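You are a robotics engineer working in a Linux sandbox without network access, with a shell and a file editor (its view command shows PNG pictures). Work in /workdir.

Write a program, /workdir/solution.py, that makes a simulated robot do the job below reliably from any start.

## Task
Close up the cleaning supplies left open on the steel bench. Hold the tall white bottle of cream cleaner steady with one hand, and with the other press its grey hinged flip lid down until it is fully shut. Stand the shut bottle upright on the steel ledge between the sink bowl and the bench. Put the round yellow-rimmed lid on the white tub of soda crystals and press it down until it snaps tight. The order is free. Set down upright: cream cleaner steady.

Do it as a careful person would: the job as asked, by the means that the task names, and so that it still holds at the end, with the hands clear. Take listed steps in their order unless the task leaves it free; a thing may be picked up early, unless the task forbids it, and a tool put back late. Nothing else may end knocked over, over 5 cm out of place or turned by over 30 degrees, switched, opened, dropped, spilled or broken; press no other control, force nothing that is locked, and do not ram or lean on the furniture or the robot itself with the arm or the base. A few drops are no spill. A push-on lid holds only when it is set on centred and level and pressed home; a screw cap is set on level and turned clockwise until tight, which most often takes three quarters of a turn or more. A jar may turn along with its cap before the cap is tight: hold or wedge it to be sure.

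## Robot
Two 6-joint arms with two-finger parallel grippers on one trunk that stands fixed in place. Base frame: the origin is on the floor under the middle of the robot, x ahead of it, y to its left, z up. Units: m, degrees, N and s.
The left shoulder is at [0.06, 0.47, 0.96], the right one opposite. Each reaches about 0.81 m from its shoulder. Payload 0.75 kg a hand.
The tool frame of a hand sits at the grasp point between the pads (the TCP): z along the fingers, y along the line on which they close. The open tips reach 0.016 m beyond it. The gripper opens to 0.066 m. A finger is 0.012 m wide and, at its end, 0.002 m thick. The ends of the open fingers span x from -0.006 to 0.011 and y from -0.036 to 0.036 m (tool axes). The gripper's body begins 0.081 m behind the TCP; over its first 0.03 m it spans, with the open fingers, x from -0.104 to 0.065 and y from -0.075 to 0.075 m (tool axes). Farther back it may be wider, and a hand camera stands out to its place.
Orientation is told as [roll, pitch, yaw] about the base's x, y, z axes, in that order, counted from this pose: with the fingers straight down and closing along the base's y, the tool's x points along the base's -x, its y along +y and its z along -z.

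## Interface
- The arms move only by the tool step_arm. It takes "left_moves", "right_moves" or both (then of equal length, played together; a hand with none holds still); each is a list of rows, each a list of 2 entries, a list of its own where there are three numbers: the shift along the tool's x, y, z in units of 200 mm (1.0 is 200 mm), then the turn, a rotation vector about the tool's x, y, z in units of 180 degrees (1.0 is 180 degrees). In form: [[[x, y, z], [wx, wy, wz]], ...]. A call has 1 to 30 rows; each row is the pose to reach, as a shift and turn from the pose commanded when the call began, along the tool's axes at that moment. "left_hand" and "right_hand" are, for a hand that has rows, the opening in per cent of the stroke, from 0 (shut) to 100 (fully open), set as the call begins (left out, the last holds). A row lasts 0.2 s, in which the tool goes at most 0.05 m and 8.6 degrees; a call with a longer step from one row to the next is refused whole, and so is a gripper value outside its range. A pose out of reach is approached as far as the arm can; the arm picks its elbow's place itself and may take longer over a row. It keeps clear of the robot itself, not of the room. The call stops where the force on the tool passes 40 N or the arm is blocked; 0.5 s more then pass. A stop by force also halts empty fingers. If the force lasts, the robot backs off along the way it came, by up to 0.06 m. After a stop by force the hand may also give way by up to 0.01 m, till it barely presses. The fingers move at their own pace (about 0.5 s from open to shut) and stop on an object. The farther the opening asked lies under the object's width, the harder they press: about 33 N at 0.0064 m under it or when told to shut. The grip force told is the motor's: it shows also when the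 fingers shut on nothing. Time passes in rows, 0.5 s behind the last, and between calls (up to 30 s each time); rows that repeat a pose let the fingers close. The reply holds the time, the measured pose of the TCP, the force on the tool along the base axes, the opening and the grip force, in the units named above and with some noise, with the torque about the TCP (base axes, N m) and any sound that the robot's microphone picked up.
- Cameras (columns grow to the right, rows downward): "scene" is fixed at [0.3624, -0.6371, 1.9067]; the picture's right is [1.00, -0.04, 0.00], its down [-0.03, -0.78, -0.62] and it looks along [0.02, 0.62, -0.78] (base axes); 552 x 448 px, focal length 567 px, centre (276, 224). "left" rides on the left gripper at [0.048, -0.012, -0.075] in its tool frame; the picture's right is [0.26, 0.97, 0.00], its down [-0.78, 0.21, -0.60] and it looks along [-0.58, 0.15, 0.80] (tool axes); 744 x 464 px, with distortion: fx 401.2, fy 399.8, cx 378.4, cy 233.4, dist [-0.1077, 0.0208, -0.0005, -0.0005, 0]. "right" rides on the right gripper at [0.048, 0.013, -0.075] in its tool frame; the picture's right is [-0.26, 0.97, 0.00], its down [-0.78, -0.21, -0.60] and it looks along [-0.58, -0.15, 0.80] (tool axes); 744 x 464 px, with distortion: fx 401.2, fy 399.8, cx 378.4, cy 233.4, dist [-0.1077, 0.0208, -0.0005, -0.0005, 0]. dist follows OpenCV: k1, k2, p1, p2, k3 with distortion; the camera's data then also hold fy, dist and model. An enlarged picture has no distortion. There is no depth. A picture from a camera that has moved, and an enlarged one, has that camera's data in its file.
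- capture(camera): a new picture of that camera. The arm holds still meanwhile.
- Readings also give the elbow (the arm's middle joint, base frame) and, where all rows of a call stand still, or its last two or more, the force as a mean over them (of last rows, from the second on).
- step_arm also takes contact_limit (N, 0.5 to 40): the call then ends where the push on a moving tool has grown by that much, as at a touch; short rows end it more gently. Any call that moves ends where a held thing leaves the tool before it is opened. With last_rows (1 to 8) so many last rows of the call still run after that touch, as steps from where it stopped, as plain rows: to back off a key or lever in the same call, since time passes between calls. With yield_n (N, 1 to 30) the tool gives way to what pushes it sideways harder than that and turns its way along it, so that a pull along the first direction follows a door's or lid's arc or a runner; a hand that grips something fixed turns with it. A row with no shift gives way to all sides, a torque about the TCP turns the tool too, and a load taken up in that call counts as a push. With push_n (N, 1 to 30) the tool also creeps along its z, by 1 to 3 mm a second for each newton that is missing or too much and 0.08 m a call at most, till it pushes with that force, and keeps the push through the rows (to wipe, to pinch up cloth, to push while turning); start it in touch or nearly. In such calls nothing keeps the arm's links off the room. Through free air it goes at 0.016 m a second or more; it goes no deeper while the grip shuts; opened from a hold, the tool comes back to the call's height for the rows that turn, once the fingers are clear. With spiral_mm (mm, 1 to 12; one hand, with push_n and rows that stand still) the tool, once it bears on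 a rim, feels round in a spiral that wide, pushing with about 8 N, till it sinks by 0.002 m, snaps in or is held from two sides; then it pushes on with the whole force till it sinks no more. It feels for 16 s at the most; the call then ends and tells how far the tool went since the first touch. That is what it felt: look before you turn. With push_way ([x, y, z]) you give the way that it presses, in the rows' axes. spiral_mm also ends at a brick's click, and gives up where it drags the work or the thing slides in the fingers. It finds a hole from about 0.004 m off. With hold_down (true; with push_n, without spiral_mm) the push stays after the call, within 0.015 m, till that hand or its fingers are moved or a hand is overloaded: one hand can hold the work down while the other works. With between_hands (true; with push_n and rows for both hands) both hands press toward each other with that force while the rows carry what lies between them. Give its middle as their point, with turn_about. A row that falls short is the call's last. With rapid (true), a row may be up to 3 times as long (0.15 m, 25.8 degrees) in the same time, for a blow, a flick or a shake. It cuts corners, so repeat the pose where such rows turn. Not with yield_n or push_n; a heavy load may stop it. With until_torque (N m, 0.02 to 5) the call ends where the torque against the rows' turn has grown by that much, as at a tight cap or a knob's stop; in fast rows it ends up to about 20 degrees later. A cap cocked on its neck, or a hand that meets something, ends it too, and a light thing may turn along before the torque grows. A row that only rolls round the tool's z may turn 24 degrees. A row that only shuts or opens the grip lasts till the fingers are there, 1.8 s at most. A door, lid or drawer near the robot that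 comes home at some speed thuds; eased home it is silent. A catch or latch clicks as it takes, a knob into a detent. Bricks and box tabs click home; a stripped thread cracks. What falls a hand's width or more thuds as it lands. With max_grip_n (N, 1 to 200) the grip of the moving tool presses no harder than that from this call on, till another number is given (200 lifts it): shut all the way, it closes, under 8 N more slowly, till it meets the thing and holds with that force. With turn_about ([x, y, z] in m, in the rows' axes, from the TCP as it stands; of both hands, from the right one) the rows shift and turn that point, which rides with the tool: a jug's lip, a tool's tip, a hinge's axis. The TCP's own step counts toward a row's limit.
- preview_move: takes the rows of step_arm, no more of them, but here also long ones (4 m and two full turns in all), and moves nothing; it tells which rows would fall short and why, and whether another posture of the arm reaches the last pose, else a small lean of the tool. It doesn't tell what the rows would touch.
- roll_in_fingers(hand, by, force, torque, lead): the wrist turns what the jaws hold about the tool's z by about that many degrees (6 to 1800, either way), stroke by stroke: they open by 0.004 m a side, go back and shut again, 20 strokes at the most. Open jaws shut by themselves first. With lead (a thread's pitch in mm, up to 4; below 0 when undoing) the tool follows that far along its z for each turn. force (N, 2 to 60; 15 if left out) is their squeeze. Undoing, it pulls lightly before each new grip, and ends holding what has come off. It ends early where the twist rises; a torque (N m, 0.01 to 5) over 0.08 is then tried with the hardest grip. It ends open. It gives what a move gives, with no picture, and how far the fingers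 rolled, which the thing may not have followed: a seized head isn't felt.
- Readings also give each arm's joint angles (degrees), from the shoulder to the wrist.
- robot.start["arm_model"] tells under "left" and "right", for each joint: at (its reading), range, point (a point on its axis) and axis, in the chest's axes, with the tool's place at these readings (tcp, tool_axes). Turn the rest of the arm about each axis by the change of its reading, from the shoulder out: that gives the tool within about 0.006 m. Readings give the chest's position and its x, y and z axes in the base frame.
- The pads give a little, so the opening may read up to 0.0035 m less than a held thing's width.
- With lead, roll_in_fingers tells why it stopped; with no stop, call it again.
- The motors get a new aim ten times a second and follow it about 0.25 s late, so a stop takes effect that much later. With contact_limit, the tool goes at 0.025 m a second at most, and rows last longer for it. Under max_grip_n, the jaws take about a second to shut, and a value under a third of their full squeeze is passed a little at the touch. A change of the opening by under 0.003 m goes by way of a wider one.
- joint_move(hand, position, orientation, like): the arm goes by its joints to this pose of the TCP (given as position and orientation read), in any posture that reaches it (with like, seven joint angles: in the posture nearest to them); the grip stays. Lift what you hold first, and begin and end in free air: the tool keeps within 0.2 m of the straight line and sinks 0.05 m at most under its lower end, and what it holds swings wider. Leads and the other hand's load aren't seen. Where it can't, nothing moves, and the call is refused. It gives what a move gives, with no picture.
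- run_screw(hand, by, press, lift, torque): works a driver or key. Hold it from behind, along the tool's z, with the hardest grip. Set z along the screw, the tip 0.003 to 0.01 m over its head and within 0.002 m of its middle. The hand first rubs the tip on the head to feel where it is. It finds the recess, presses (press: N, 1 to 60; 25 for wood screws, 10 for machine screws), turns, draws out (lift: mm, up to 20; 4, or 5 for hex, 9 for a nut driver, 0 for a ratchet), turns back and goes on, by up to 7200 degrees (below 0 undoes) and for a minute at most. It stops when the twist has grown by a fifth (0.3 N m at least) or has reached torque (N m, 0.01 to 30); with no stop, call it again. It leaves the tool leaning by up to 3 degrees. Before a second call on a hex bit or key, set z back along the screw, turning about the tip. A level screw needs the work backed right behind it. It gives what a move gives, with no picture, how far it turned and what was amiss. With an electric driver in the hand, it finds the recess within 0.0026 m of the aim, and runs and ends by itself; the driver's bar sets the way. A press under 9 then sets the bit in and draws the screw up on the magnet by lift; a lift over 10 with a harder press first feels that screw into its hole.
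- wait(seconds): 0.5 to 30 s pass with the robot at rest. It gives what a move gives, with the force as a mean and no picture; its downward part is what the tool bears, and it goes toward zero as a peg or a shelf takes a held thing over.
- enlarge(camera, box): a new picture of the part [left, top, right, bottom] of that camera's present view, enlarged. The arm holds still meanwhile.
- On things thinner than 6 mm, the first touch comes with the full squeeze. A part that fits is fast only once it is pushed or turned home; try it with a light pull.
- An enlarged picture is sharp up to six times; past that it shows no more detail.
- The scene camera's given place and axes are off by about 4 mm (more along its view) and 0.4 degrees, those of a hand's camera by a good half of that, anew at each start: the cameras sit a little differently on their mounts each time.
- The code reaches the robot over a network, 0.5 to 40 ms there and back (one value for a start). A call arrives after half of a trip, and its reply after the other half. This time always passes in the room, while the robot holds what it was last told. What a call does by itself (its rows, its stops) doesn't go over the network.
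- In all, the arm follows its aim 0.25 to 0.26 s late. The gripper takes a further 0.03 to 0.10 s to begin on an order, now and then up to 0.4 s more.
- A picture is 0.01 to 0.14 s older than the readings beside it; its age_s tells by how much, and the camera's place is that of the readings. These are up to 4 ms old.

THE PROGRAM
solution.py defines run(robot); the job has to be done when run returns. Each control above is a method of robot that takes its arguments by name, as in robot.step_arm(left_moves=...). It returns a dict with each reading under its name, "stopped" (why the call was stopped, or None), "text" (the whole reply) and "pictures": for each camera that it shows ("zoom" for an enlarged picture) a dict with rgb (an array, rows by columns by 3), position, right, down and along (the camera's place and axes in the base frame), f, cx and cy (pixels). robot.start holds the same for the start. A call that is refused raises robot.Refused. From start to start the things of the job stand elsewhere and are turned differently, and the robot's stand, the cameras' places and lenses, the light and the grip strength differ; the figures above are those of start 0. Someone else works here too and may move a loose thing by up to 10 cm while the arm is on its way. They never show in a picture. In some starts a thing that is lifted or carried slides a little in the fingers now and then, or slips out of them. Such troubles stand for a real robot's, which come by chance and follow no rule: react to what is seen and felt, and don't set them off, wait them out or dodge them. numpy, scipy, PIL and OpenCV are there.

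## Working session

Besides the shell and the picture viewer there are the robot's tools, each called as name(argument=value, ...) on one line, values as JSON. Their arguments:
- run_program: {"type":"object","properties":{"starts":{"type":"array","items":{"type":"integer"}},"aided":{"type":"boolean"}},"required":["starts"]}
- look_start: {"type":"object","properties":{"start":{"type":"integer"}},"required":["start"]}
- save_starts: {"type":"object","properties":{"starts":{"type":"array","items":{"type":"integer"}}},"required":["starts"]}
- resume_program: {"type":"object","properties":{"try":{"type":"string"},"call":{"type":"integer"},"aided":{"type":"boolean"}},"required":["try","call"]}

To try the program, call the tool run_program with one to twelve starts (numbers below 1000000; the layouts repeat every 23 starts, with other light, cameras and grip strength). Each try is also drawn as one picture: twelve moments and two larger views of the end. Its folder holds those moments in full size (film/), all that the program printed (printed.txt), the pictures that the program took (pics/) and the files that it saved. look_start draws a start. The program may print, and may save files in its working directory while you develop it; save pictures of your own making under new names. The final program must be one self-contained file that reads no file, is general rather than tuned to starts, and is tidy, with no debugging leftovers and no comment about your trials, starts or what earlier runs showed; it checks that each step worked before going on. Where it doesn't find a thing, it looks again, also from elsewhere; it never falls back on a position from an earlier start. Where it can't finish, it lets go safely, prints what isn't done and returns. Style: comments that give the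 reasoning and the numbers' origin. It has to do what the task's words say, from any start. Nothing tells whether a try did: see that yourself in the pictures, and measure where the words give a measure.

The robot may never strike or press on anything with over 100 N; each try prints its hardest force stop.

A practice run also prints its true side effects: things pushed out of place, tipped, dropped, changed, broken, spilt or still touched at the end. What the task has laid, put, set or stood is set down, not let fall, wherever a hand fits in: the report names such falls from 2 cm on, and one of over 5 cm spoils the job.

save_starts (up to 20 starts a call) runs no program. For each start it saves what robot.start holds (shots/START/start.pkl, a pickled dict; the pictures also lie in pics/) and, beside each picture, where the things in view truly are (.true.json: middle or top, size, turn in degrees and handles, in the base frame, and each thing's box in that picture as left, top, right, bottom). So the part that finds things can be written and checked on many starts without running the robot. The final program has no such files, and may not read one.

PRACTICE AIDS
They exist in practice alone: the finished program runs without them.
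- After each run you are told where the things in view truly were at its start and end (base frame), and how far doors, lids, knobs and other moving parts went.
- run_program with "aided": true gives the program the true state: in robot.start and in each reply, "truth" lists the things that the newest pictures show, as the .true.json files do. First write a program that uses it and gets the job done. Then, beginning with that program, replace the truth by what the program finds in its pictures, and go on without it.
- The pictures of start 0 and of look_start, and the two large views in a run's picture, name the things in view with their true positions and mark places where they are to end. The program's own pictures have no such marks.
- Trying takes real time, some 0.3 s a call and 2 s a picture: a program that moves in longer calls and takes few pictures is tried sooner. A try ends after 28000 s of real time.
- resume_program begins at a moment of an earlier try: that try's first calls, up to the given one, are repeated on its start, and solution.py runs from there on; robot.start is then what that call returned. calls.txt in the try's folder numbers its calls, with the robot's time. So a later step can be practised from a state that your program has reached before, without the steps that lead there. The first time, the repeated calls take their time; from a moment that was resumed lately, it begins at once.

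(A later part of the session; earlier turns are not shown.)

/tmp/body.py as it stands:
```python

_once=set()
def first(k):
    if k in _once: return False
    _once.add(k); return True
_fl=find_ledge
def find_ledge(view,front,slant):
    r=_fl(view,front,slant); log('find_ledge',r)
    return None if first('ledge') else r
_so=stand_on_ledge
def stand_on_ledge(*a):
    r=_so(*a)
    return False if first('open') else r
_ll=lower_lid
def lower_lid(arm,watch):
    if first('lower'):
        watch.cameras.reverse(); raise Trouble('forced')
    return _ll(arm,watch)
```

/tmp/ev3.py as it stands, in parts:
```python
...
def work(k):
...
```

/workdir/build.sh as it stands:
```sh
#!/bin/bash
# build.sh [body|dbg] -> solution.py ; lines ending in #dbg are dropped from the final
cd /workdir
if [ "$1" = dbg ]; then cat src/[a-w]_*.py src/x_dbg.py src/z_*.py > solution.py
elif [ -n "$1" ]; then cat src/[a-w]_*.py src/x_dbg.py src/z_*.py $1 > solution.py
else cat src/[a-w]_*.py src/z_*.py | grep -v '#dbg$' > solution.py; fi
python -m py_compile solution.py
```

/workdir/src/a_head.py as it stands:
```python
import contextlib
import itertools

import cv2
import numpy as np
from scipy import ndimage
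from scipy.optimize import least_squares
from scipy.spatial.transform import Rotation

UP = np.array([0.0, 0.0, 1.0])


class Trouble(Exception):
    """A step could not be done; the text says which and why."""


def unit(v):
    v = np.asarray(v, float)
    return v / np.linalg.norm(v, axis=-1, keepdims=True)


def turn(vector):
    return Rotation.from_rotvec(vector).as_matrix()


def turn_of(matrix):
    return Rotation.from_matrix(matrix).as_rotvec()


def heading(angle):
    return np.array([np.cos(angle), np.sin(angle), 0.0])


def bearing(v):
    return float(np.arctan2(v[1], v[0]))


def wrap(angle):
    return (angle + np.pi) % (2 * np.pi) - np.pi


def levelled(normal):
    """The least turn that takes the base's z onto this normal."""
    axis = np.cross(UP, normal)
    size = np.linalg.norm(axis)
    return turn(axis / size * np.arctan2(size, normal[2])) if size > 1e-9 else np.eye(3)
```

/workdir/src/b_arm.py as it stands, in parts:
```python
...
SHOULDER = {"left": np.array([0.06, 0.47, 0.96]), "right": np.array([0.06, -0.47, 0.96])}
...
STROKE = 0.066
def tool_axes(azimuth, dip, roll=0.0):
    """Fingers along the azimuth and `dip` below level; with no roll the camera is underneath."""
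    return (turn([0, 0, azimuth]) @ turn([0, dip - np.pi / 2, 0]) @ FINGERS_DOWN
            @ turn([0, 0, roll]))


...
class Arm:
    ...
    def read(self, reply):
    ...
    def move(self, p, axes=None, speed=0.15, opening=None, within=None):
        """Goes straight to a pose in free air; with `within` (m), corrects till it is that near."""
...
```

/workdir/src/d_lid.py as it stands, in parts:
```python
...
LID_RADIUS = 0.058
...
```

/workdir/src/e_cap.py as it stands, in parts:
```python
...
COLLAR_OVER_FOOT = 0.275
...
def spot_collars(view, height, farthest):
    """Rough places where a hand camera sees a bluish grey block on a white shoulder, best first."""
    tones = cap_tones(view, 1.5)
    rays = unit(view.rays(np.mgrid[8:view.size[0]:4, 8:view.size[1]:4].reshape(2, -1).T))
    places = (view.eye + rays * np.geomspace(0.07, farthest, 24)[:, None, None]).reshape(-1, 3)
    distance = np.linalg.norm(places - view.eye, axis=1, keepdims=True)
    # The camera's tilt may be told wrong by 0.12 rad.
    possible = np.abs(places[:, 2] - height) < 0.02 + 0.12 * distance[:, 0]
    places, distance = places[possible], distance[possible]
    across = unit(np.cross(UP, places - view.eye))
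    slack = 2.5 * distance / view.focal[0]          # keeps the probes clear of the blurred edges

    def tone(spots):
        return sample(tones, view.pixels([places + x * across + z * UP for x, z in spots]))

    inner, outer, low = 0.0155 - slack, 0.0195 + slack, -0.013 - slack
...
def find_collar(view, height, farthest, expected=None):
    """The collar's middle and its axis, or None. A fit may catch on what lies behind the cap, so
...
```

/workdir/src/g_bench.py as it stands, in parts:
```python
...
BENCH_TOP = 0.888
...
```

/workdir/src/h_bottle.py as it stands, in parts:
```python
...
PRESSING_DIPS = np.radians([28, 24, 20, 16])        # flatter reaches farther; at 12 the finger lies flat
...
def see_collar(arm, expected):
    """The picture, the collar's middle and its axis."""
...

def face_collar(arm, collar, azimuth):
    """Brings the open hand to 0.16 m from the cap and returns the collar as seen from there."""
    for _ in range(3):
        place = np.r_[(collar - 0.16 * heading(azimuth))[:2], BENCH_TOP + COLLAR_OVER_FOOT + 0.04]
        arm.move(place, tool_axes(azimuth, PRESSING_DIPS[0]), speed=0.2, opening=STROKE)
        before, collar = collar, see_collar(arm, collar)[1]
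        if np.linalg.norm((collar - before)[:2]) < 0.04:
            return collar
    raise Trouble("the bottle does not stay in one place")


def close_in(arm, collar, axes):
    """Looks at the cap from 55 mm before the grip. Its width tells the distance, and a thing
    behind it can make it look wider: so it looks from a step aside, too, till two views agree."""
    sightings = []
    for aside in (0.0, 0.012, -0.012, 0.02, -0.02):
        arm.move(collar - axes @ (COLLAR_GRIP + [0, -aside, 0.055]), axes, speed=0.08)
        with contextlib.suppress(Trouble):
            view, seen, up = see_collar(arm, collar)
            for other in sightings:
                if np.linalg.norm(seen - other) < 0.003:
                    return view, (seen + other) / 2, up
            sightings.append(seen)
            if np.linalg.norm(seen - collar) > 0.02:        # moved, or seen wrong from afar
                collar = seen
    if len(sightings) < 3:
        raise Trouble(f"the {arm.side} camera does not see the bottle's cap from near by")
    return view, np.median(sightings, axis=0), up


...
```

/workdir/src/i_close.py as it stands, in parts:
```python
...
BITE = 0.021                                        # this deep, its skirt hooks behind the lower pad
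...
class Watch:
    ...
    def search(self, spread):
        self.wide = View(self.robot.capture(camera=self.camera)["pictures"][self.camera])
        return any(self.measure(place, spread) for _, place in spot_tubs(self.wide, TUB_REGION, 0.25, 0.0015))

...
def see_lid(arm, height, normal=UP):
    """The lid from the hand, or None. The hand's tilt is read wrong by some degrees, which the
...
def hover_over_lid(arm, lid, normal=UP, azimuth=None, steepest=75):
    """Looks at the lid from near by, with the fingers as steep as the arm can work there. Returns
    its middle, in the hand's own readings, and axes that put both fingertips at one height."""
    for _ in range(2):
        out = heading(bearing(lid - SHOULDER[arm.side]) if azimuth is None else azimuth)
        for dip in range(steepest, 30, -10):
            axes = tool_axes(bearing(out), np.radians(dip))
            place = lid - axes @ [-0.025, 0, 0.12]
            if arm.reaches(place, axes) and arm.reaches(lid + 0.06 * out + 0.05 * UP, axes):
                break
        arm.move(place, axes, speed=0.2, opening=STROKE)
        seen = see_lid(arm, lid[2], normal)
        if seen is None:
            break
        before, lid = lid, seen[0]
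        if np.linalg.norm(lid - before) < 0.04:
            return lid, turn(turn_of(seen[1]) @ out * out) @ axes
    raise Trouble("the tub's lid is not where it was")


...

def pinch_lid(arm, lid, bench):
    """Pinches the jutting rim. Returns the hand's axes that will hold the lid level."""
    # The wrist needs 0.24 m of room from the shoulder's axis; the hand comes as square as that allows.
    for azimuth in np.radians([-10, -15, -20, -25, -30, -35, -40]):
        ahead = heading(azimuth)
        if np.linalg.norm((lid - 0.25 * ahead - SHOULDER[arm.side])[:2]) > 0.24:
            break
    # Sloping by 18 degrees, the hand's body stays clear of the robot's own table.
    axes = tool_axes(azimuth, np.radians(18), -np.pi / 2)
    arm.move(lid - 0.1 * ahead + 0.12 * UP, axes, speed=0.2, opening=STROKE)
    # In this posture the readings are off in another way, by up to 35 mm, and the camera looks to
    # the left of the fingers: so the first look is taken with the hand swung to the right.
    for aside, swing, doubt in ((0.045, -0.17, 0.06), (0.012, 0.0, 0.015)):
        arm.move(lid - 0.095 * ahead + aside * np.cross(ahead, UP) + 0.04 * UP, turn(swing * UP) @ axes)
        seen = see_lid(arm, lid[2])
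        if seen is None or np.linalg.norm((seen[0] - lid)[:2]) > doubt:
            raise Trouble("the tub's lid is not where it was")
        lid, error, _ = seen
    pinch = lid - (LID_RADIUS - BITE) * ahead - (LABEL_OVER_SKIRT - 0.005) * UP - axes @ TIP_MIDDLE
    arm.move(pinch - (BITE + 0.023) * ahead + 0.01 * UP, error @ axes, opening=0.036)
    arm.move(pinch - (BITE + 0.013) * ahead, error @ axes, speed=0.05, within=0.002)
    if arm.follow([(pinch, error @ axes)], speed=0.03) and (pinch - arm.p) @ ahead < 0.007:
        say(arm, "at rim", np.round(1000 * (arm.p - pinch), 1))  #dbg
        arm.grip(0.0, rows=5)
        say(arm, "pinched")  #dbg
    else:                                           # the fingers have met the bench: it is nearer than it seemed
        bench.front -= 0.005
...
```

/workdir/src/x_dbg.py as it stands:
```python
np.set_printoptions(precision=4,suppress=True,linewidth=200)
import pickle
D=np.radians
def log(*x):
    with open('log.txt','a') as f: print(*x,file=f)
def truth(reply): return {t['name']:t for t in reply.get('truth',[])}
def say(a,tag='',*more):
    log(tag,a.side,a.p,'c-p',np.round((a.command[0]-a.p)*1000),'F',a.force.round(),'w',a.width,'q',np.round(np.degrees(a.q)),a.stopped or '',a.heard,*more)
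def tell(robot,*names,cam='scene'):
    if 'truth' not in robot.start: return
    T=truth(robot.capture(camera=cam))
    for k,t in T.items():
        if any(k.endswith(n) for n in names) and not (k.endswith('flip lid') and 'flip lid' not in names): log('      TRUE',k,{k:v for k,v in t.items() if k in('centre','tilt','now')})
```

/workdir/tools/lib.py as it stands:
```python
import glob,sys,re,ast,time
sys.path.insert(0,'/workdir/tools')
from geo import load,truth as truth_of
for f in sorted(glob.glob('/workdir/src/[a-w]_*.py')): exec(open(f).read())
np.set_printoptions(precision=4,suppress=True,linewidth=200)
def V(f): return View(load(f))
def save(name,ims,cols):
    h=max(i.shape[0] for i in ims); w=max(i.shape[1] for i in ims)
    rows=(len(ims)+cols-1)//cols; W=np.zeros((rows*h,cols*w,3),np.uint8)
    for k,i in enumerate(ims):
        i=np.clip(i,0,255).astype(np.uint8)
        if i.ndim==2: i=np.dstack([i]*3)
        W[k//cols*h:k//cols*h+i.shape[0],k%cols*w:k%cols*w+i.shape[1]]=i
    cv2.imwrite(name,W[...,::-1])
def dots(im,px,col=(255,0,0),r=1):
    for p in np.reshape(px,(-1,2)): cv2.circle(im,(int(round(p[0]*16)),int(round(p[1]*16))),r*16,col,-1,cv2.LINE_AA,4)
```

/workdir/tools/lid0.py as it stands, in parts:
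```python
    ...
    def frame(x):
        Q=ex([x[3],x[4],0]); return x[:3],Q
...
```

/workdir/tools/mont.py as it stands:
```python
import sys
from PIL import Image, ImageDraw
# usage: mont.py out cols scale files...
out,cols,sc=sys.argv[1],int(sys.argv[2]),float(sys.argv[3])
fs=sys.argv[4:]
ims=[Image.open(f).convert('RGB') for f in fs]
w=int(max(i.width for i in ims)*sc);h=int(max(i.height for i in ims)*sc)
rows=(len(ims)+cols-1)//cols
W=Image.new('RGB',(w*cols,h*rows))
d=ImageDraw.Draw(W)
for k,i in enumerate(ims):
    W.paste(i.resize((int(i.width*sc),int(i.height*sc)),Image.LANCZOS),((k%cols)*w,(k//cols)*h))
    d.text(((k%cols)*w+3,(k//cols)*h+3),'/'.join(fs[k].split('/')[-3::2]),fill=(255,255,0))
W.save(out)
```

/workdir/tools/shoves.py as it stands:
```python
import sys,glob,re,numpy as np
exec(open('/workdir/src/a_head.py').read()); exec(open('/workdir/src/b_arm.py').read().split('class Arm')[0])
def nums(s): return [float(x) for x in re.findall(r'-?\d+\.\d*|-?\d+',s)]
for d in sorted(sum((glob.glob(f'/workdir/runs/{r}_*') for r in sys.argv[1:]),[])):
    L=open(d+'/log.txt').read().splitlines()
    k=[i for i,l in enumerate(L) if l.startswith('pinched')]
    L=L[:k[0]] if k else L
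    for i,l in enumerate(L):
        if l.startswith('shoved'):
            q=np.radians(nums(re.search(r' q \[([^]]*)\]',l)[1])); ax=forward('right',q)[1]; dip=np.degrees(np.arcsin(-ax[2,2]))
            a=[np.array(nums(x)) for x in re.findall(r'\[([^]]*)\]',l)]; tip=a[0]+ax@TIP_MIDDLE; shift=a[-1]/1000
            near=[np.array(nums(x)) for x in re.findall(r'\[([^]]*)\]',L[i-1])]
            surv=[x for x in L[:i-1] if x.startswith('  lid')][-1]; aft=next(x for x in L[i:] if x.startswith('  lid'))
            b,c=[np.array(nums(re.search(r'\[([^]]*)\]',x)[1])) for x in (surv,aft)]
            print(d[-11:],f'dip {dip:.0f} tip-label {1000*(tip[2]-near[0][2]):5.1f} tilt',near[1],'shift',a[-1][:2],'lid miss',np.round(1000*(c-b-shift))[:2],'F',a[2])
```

View /workdir/view/m.png

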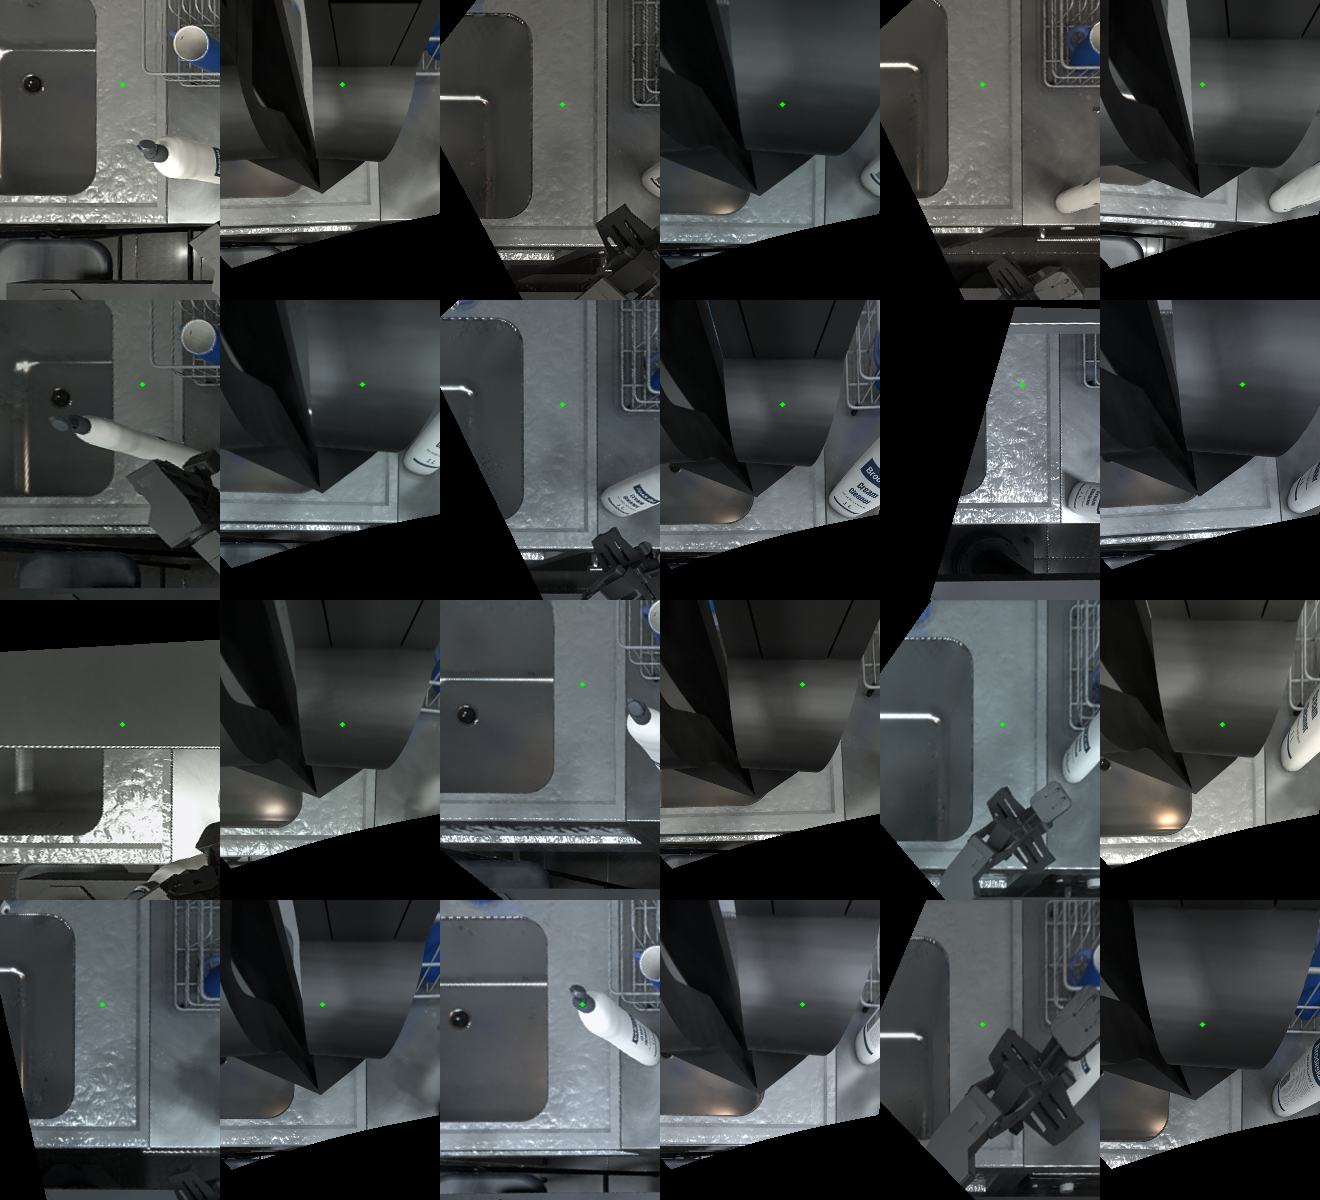

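```bash
cd /workdir && ls runs/045_start58/pics/ | grep -E 'left.png' | tr '\n' ' '; sed -n 55,62p runs/045_start58/calls.txt; f=($(ls runs/045_start58/pics/*left.png)); python tools/mont.py view/m.png 2 0.8 ${f[11]} ${f[12]} ${f[13]} ${f[14]}; echo ${f[11]} ${f[12]} ${f[13]} ${f[14]}
```

```text
000_left.png 011_left.png 015_left.png 018_left.png 029_left.png 032_left.png 035_left.png 060_left.png 062_left.png 072_left.png 075_left.png 082_left.png 085_left.png 092_left.png 094_left.png 101_left.png 104_left.png 111_left.png 113_left.png 165_left.png 168_left.png 55 128.2 s step_arm
56 130.4 s step_arm
57 130.5 s capture
58 133.6 s step_arm
59 133.6 s capture
60 140.5 s step_arm
61 141.4 s step_arm
62 142.6 s step_arm
runs/045_start58/pics/082_left.png runs/045_start58/pics/085_left.png runs/045_start58/pics/092_left.png runs/045_start58/pics/094_left.png
```

View /workdir/view/m.png

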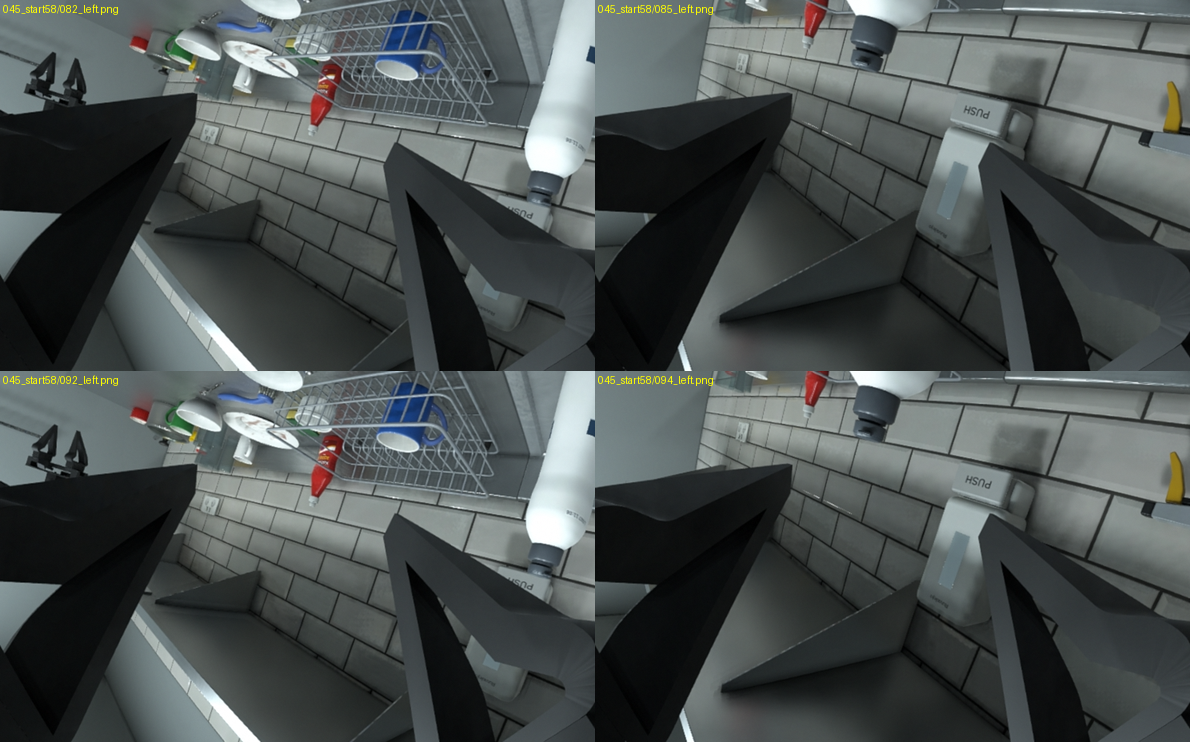

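```bash
cd /workdir && cat > /tmp/t6.py <<'EOF'
exec(open('/workdir/tools/lib.py').read())
def log(*a): print(*a)
for f in ('085','094'):
    v=V(f'/workdir/runs/045_start58/pics/{f}_left.png')
    for h in (1.188,1.163,1.14):
        print(f,h,find_collar(v,h,.45,np.array([.6025,.274,h])))
EOF
python /tmp/t6.py; python - <<'EOF'
import glob,re,numpy as np
num=lambda l:np.array([float(x) for x in re.search(r'\[([^\]]*)\]',l)[1].replace(',',' ').split()])
a=[];b=[];r=[]
for d in glob.glob('/workdir/runs/04[0-5]_*'):
    L=open(d+'/log.txt').read().splitlines()
    for i,l in enumerate(L):
        if l.startswith('search') and '[' in l:
            n=[x for x in L[i+1:i+9] if x.startswith('  collar left')]
            if n: a.append(num(l)[2]); b.append(num(n[0])[2])
    rr=[x for x in L if x.startswith('  collar right')]
    if rr: r.append(num(rr[0])[2])
a,b,r=map(np.array,(a,b,r))
print(len(a),'far',a.mean(),a.std(),a.min(),a.max(),'near',b.mean(),b.std(),b.min(),b.max(),'diff',(b-a).std(),np.abs(b-a).max(),'right',r.mean(),r.std(),r.min(),r.max())
EOF
```

```text
  match 2.6
085 1.188 None
  spot 1.4 [0.5959 0.2531 1.1109]
  match 3.58
085 1.163 [array([0.5918, 0.2591, 1.1176]), array([-0.0464, -0.0348,  0.9983])]
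  spot 1.54 [0.6226 0.2163 1.0936]
  spot 1.29 [0.6551 0.1727 1.0758]
  spot 1.13 [0.5967 0.2529 1.1131]
  match 3.83
085 1.14 [array([0.5918, 0.259 , 1.1176]), array([-0.0499, -0.0374,  0.9981])]
  match 2.6
094 1.188 None
  spot 1.36 [0.5971 0.2521 1.1111]
  match 3.97
094 1.163 [array([0.5918, 0.2587, 1.1177]), array([-0.0454, -0.0347,  0.9984])]
  spot 1.65 [0.6242 0.2155 1.094 ]
  spot 1.31 [0.6535 0.1702 1.0743]
  spot 1.12 [0.5961 0.2503 1.1139]
  match 3.97
094 1.14 [array([0.5918, 0.2587, 1.1177]), array([-0.0452, -0.0345,  0.9984])]
67 far 1.1604029850746267 0.012196561420839665 1.1226 1.1934 near 1.1594373134328357 0.006708200279606449 1.1471 1.1768 diff 0.012333167902815828 0.04410000000000003 right 1.1652803921568626 0.008163645370088412 1.1513 1.1821
```

```bash
cd /workdir && python - <<'EOF'
p='src/h_bottle.py'; s=open(p).read()
old=s[s.index("def face_collar("):s.index("def close_in(")]
new='''def face_collar(arm, collar, azimuth):
    """Brings the open hand to 0.16 m from the cap and returns the collar as seen from there."""
    for aside in (0.0, 0.02, -0.02, 0.0):
        expected = np.r_[collar[:2], BENCH_TOP + COLLAR_OVER_FOOT]
        arm.move(expected + turn(azimuth * UP) @ [-0.16, aside, 0.04], tool_axes(azimuth, PRESSING_DIPS[0]),
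                 speed=0.2, opening=STROKE)
        with contextlib.suppress(Trouble):
            collar = see_collar(arm, expected)[1]
            if np.linalg.norm((collar - expected)[:2]) < 0.04:
                return collar
    raise Trouble("the bottle is not where it was")


'''
s=s.replace(old,new); open(p,'w').write(s)
p='src/e_cap.py'; s=open(p).read()
s=s.replace('''    # The camera's tilt may be told wrong by 0.12 rad.
    possible = np.abs(places[:, 2] - height) < 0.02 + 0.12 * distance[:, 0]''','''    # The camera's height may be told wrong by 0.025 m and its tilt by 0.13 rad.
    possible = np.abs(places[:, 2] - height) < 0.025 + 0.13 * distance[:, 0]''')
open(p,'w').write(s)
p='src/i_close.py'; s=open(p).read()
s=s.replace('''    for _ in range(2):
        out = heading(bearing(lid - SHOULDER[arm.side]) if azimuth is None else azimuth)''','''    for aside in (0.0, 0.02, -0.02):
        out = heading(bearing(lid - SHOULDER[arm.side]) if azimuth is None else azimuth)''')
s=s.replace("place = lid - axes @ [-0.025, 0, 0.12]","place = lid - axes @ [-0.025, aside, 0.12]")
s=s.replace('''        if seen is None:
            break
        before, lid = lid, seen[0]
        if np.linalg.norm(lid - before) < 0.04:
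            return lid, turn(turn_of(seen[1]) @ out * out) @ axes
''','''        if seen is not None:
            before, lid = lid, seen[0]
            if np.linalg.norm(lid - before) < 0.04:
                return lid, turn(turn_of(seen[1]) @ out * out) @ axes
''')
old=s[s.index("    # In this posture the readings are off"):s.index("    pinch = lid - (LID_RADIUS - BITE)")]
s=s.replace(old,'''    lid, error = sight_from_side(arm, lid, ahead, axes)
''')
s=s.replace('''def pinch_lid(arm, lid, bench):''','''def sight_from_side(arm, lid, ahead, axes):
    """The lid's middle as the hand sees it when about to pinch, and the error in the hand's tilt.
    In this posture the readings are off in another way, by up to 35 mm, and the camera looks to
    the left of the fingers: so the first look is taken with the hand swung to the right."""
    sighted = False
    for aside, swing in ((0.045, -0.17), (0.012, 0.0), (0.03, -0.08), (0.0, -0.1)):
        arm.move(lid - 0.095 * ahead + aside * np.cross(ahead, UP) + 0.04 * UP, turn(swing * UP) @ axes)
        seen = see_lid(arm, lid[2])
        if seen is None:
            continue
        if np.linalg.norm((seen[0] - lid)[:2]) > (0.015 if sighted else 0.06):
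            break
        if sighted:
            return seen[:2]
        lid, sighted = seen[0], True
    raise Trouble("the tub's lid is not where it was")


def pinch_lid(arm, lid, bench):''')
open(p,'w').write(s)
EOF
./build.sh /tmp/body.py; grep -n "" /dev/null; python tools/shoves.py 044 045 | cut -c1-200 | head -20
```

```text
044_start46 dip 75 tip-label  -5.9 tilt [ 2.4 -2.1] shift [-109.   -0.] lid miss [-3. -4.] F [14.  5.  1.]
044_start53 dip 75 tip-label  -1.9 tilt [-0.5 -0.1] shift [-112.   -0.] lid miss [-3.  1.] F [15.  6.  0.]
044_start61 dip 74 tip-label   0.6 tilt [-2.   3.9] shift [-117.   -0.] lid miss [-1.  1.] F [12. 11. -2.]
044_start62 dip 74 tip-label   0.3 tilt [-0.3 -0.8] shift [-108.   -0.] lid miss [-4. -1.] F [11. 10. -3.]
044_start63 dip 75 tip-label  -4.7 tilt [-2.5  1.1] shift [-112.   -0.] lid miss [-3.  2.] F [15.  6. -1.]
044_start73 dip 74 tip-label  -2.5 tilt [2.4 0.5] shift [-111.   -0.] lid miss [-1. -2.] F [11.  8. -1.]
045_start47 dip 74 tip-label  -2.3 tilt [-0.7  1.7] shift [-109.   -0.] lid miss [-0.  2.] F [13.  8. -2.]
045_start52 dip 73 tip-label  -3.3 tilt [ 1.9 -4.5] shift [-110.   -0.] lid miss [-4. -6.] F [13.  4.  0.]
045_start58 dip 74 tip-label  -3.4 tilt [ 0.  -1.3] shift [-109.   -0.] lid miss [-2. -3.] F [10.  7. -0.]
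045_start63 dip 74 tip-label  -1.2 tilt [-2.5  1.1] shift [-112.   -0.] lid miss [-2.  0.] F [15.  6. -2.]
```

run_program(starts=[58,57])

```text
start 58: the program ran to its end; ended at 369 s after 218 calls; force stops 0; side effects: none; picture: runs/046_start58/film.png
truly, at the start (base frame, m): cream cleaner bottle middle [0.275, -0.08, 1.036], turned 152.0 degrees; cream cleaner flip lid middle [0.277, -0.092, 1.193], turned to 50.0 degrees (shut 0.0, open 165.0); sink ledge top [0.59, 0.245, 0.88], turned -90.0 degrees; soda crystals tub middle [0.418, -0.121, 0.942], turned -100.0 degrees; lid middle [0.37, -0.28, 0.893], turned -90.0 degrees; teaspoon middle [0.53, -0.585, 0.895], turned -88.0 degrees; dish brush middle [0.578, -0.48, 0.908], turned 86.0 degrees
truly, at the end (base frame, m): cream cleaner bottle middle [0.602, 0.261, 1.028], turned -171.0 degrees; cream cleaner flip lid middle [0.602, 0.261, 1.177], turned to -0.0 degrees (shut 0.0, open 165.0); sink ledge top [0.59, 0.245, 0.88], turned -90.0 degrees; soda crystals tub middle [0.419, -0.12, 0.942], turned -100.0 degrees; teaspoon middle [0.53, -0.585, 0.895], turned -88.0 degrees; cereal bowl middle [0.585, -0.73, 0.922], turned -90.0 degrees
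truly, parts that move: cream cleaner flip lid turns from 0 (shut) to 165 (open) degrees: 50 at the start, -0 to 50 on the way, -0 at the end; dish soap dispenser push pad slides from 0 (shut) to 12 (open) mm: -0 at the start, -0 to -0 on the way, -0 at the end; spray trigger turns from 0 (shut) to 20 (open) degrees: -0 at the start, -0 to -0 on the way, -0 at the end; tap spout turns from -55 (shut) to 55 (open) degrees: 0 at the start, 0 to 0 on the way, 0 at the end; tap lever turns from 0 (shut) to 38 (open) degrees: 0 at the start, 0 to 0 on the way, 0 at the end
close_bottle: the flip lid has come open again
close_tub: forced
All done.

start 57: the program ran to its end; ended at 329 s after 206 calls; force stops 1, the hardest at 40 N; side effects: none; picture: runs/046_start57/film.png
truly, at the start (base frame, m): cream cleaner bottle middle [0.401, 0.042, 1.036], turned -23.0 degrees; cream cleaner flip lid middle [0.398, 0.054, 1.193], turned to 50.0 degrees (shut 0.0, open 165.0); sink ledge top [0.69, 0.195, 0.88], turned -90.0 degrees; soda crystals tub middle [0.46, -0.155, 0.942], turned -79.0 degrees; lid middle [0.47, -0.33, 0.893], turned -90.0 degrees
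truly, at the end (base frame, m): cream cleaner bottle middle [0.687, 0.206, 1.028], turned -2.0 degrees; cream cleaner flip lid middle [0.687, 0.206, 1.177], turned to -0.0 degrees (shut 0.0, open 165.0); sink ledge top [0.69, 0.195, 0.88], turned -90.0 degrees; soda crystals tub middle [0.463, -0.155, 0.942], turned -79.0 degrees
truly, parts that move: cream cleaner flip lid turns from 0 (shut) to 165 (open) degrees: 50 at the start, -0 to 50 on the way, -0 at the end; dish soap dispenser push pad slides from 0 (shut) to 12 (open) mm: -0 at the start, -0 to -0 on the way, -0 at the end; spray trigger turns from 0 (shut) to 20 (open) degrees: -0 at the start, -0 to -0 on the way, -0 at the end; tap lever turns from 0 (shut) to 38 (open) degrees: 0 at the start, 0 to 0 on the way, 0 at the end; tap spout turns from -55 (shut) to 55 (open) degrees: 0 at the start, 0 to 0 on the way, 0 at the end; glasswasher start button slides from 0 (shut) to 2 (open) mm: -0 at the start, -0 to -0 on the way, -0 at the end; glasswasher program dial turns from 0 (shut) to 240 (open) degrees: 0 at the start, 0 to 0 on the way, 0 at the end; top drawer slides from 0 (shut) to 420 (open) mm: 0 at the start, 0 to 0 on the way, 0 at the end
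close_bottle: the flip lid has come open again
close_tub: forced
All done.
```

```bash
cd /workdir && python - <<'EOF'
p='src/a_head.py'; s=open(p).read()
doc='''"""Closes up the cleaning supplies on the steel bench.

The bottle: the left hand holds it by the collar of its cap while a right fingertip presses the flip
lid down till it clicks. The left hand then carries it, low over the steel, to the ledge.

The tub: the right hand slides the lid to the bench's edge, pinches it there, lays it on the rim,
nudges it till it drops into place, and presses on its middle till it snaps.

The arms are soft and their readings are off by degrees, in a way that changes with posture. So each
hand measures its target with its own camera from near by, in the posture in which it will work.
Units are metres and radians, in the base frame.
"""
'''
if not s.startswith('"""'): open(p,'w').write(doc+s)
EOF
cat > tools/unused.py <<'EOF'
import ast,re,collections
s=open('/workdir/solution.py').read(); t=ast.parse(s)
words=collections.Counter(n.id if isinstance(n,ast.Name) else n.attr for n in ast.walk(t) if isinstance(n,(ast.Name,ast.Attribute)) and isinstance(n.ctx,ast.Load))
for n in ast.walk(t):
    if isinstance(n,(ast.FunctionDef,ast.ClassDef)) and not words[n.name] and n.name not in('run','__init__'): print('unused def',n.name)
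    if isinstance(n,ast.Attribute) and isinstance(n.ctx,ast.Store) and not words[n.attr]: print('unused attr',n.attr)
    if isinstance(n,ast.FunctionDef):
        loads={x.id for x in ast.walk(n) if isinstance(x,ast.Name) and isinstance(x.ctx,ast.Load)}
        st={x.id for x in ast.walk(n) if isinstance(x,ast.Name) and isinstance(x.ctx,ast.Store)}|{a.arg for a in n.args.args}
        if st-loads-{'_','self'}: print('unused local',n.name,st-loads-{'_','self'})
for n in t.body:
    if isinstance(n,ast.Assign):
        for x in ast.walk(n.targets[0]):
            if isinstance(x,ast.Name) and not words[x.id]: print('unused const',x.id)
    if isinstance(n,(ast.Import,ast.ImportFrom)):
        for a in n.names:
            if not words[a.asname or a.name]: print('unused import',a.name)
for k in('log','say','tell','truth'):
    if words[k] and re.search(r'(?<![.\w])'+k+r'\(',s): print('debug call',k)
print('long lines',[(i+1,len(l)) for i,l in enumerate(s.splitlines()) if len(l)>120],'lines',s.count('\n'))
EOF
./build.sh && python tools/unused.py; ./build.sh dbg
```

```text
long lines [(440, 121), (570, 122), (634, 123), (708, 121), (778, 124)] lines 1539
```

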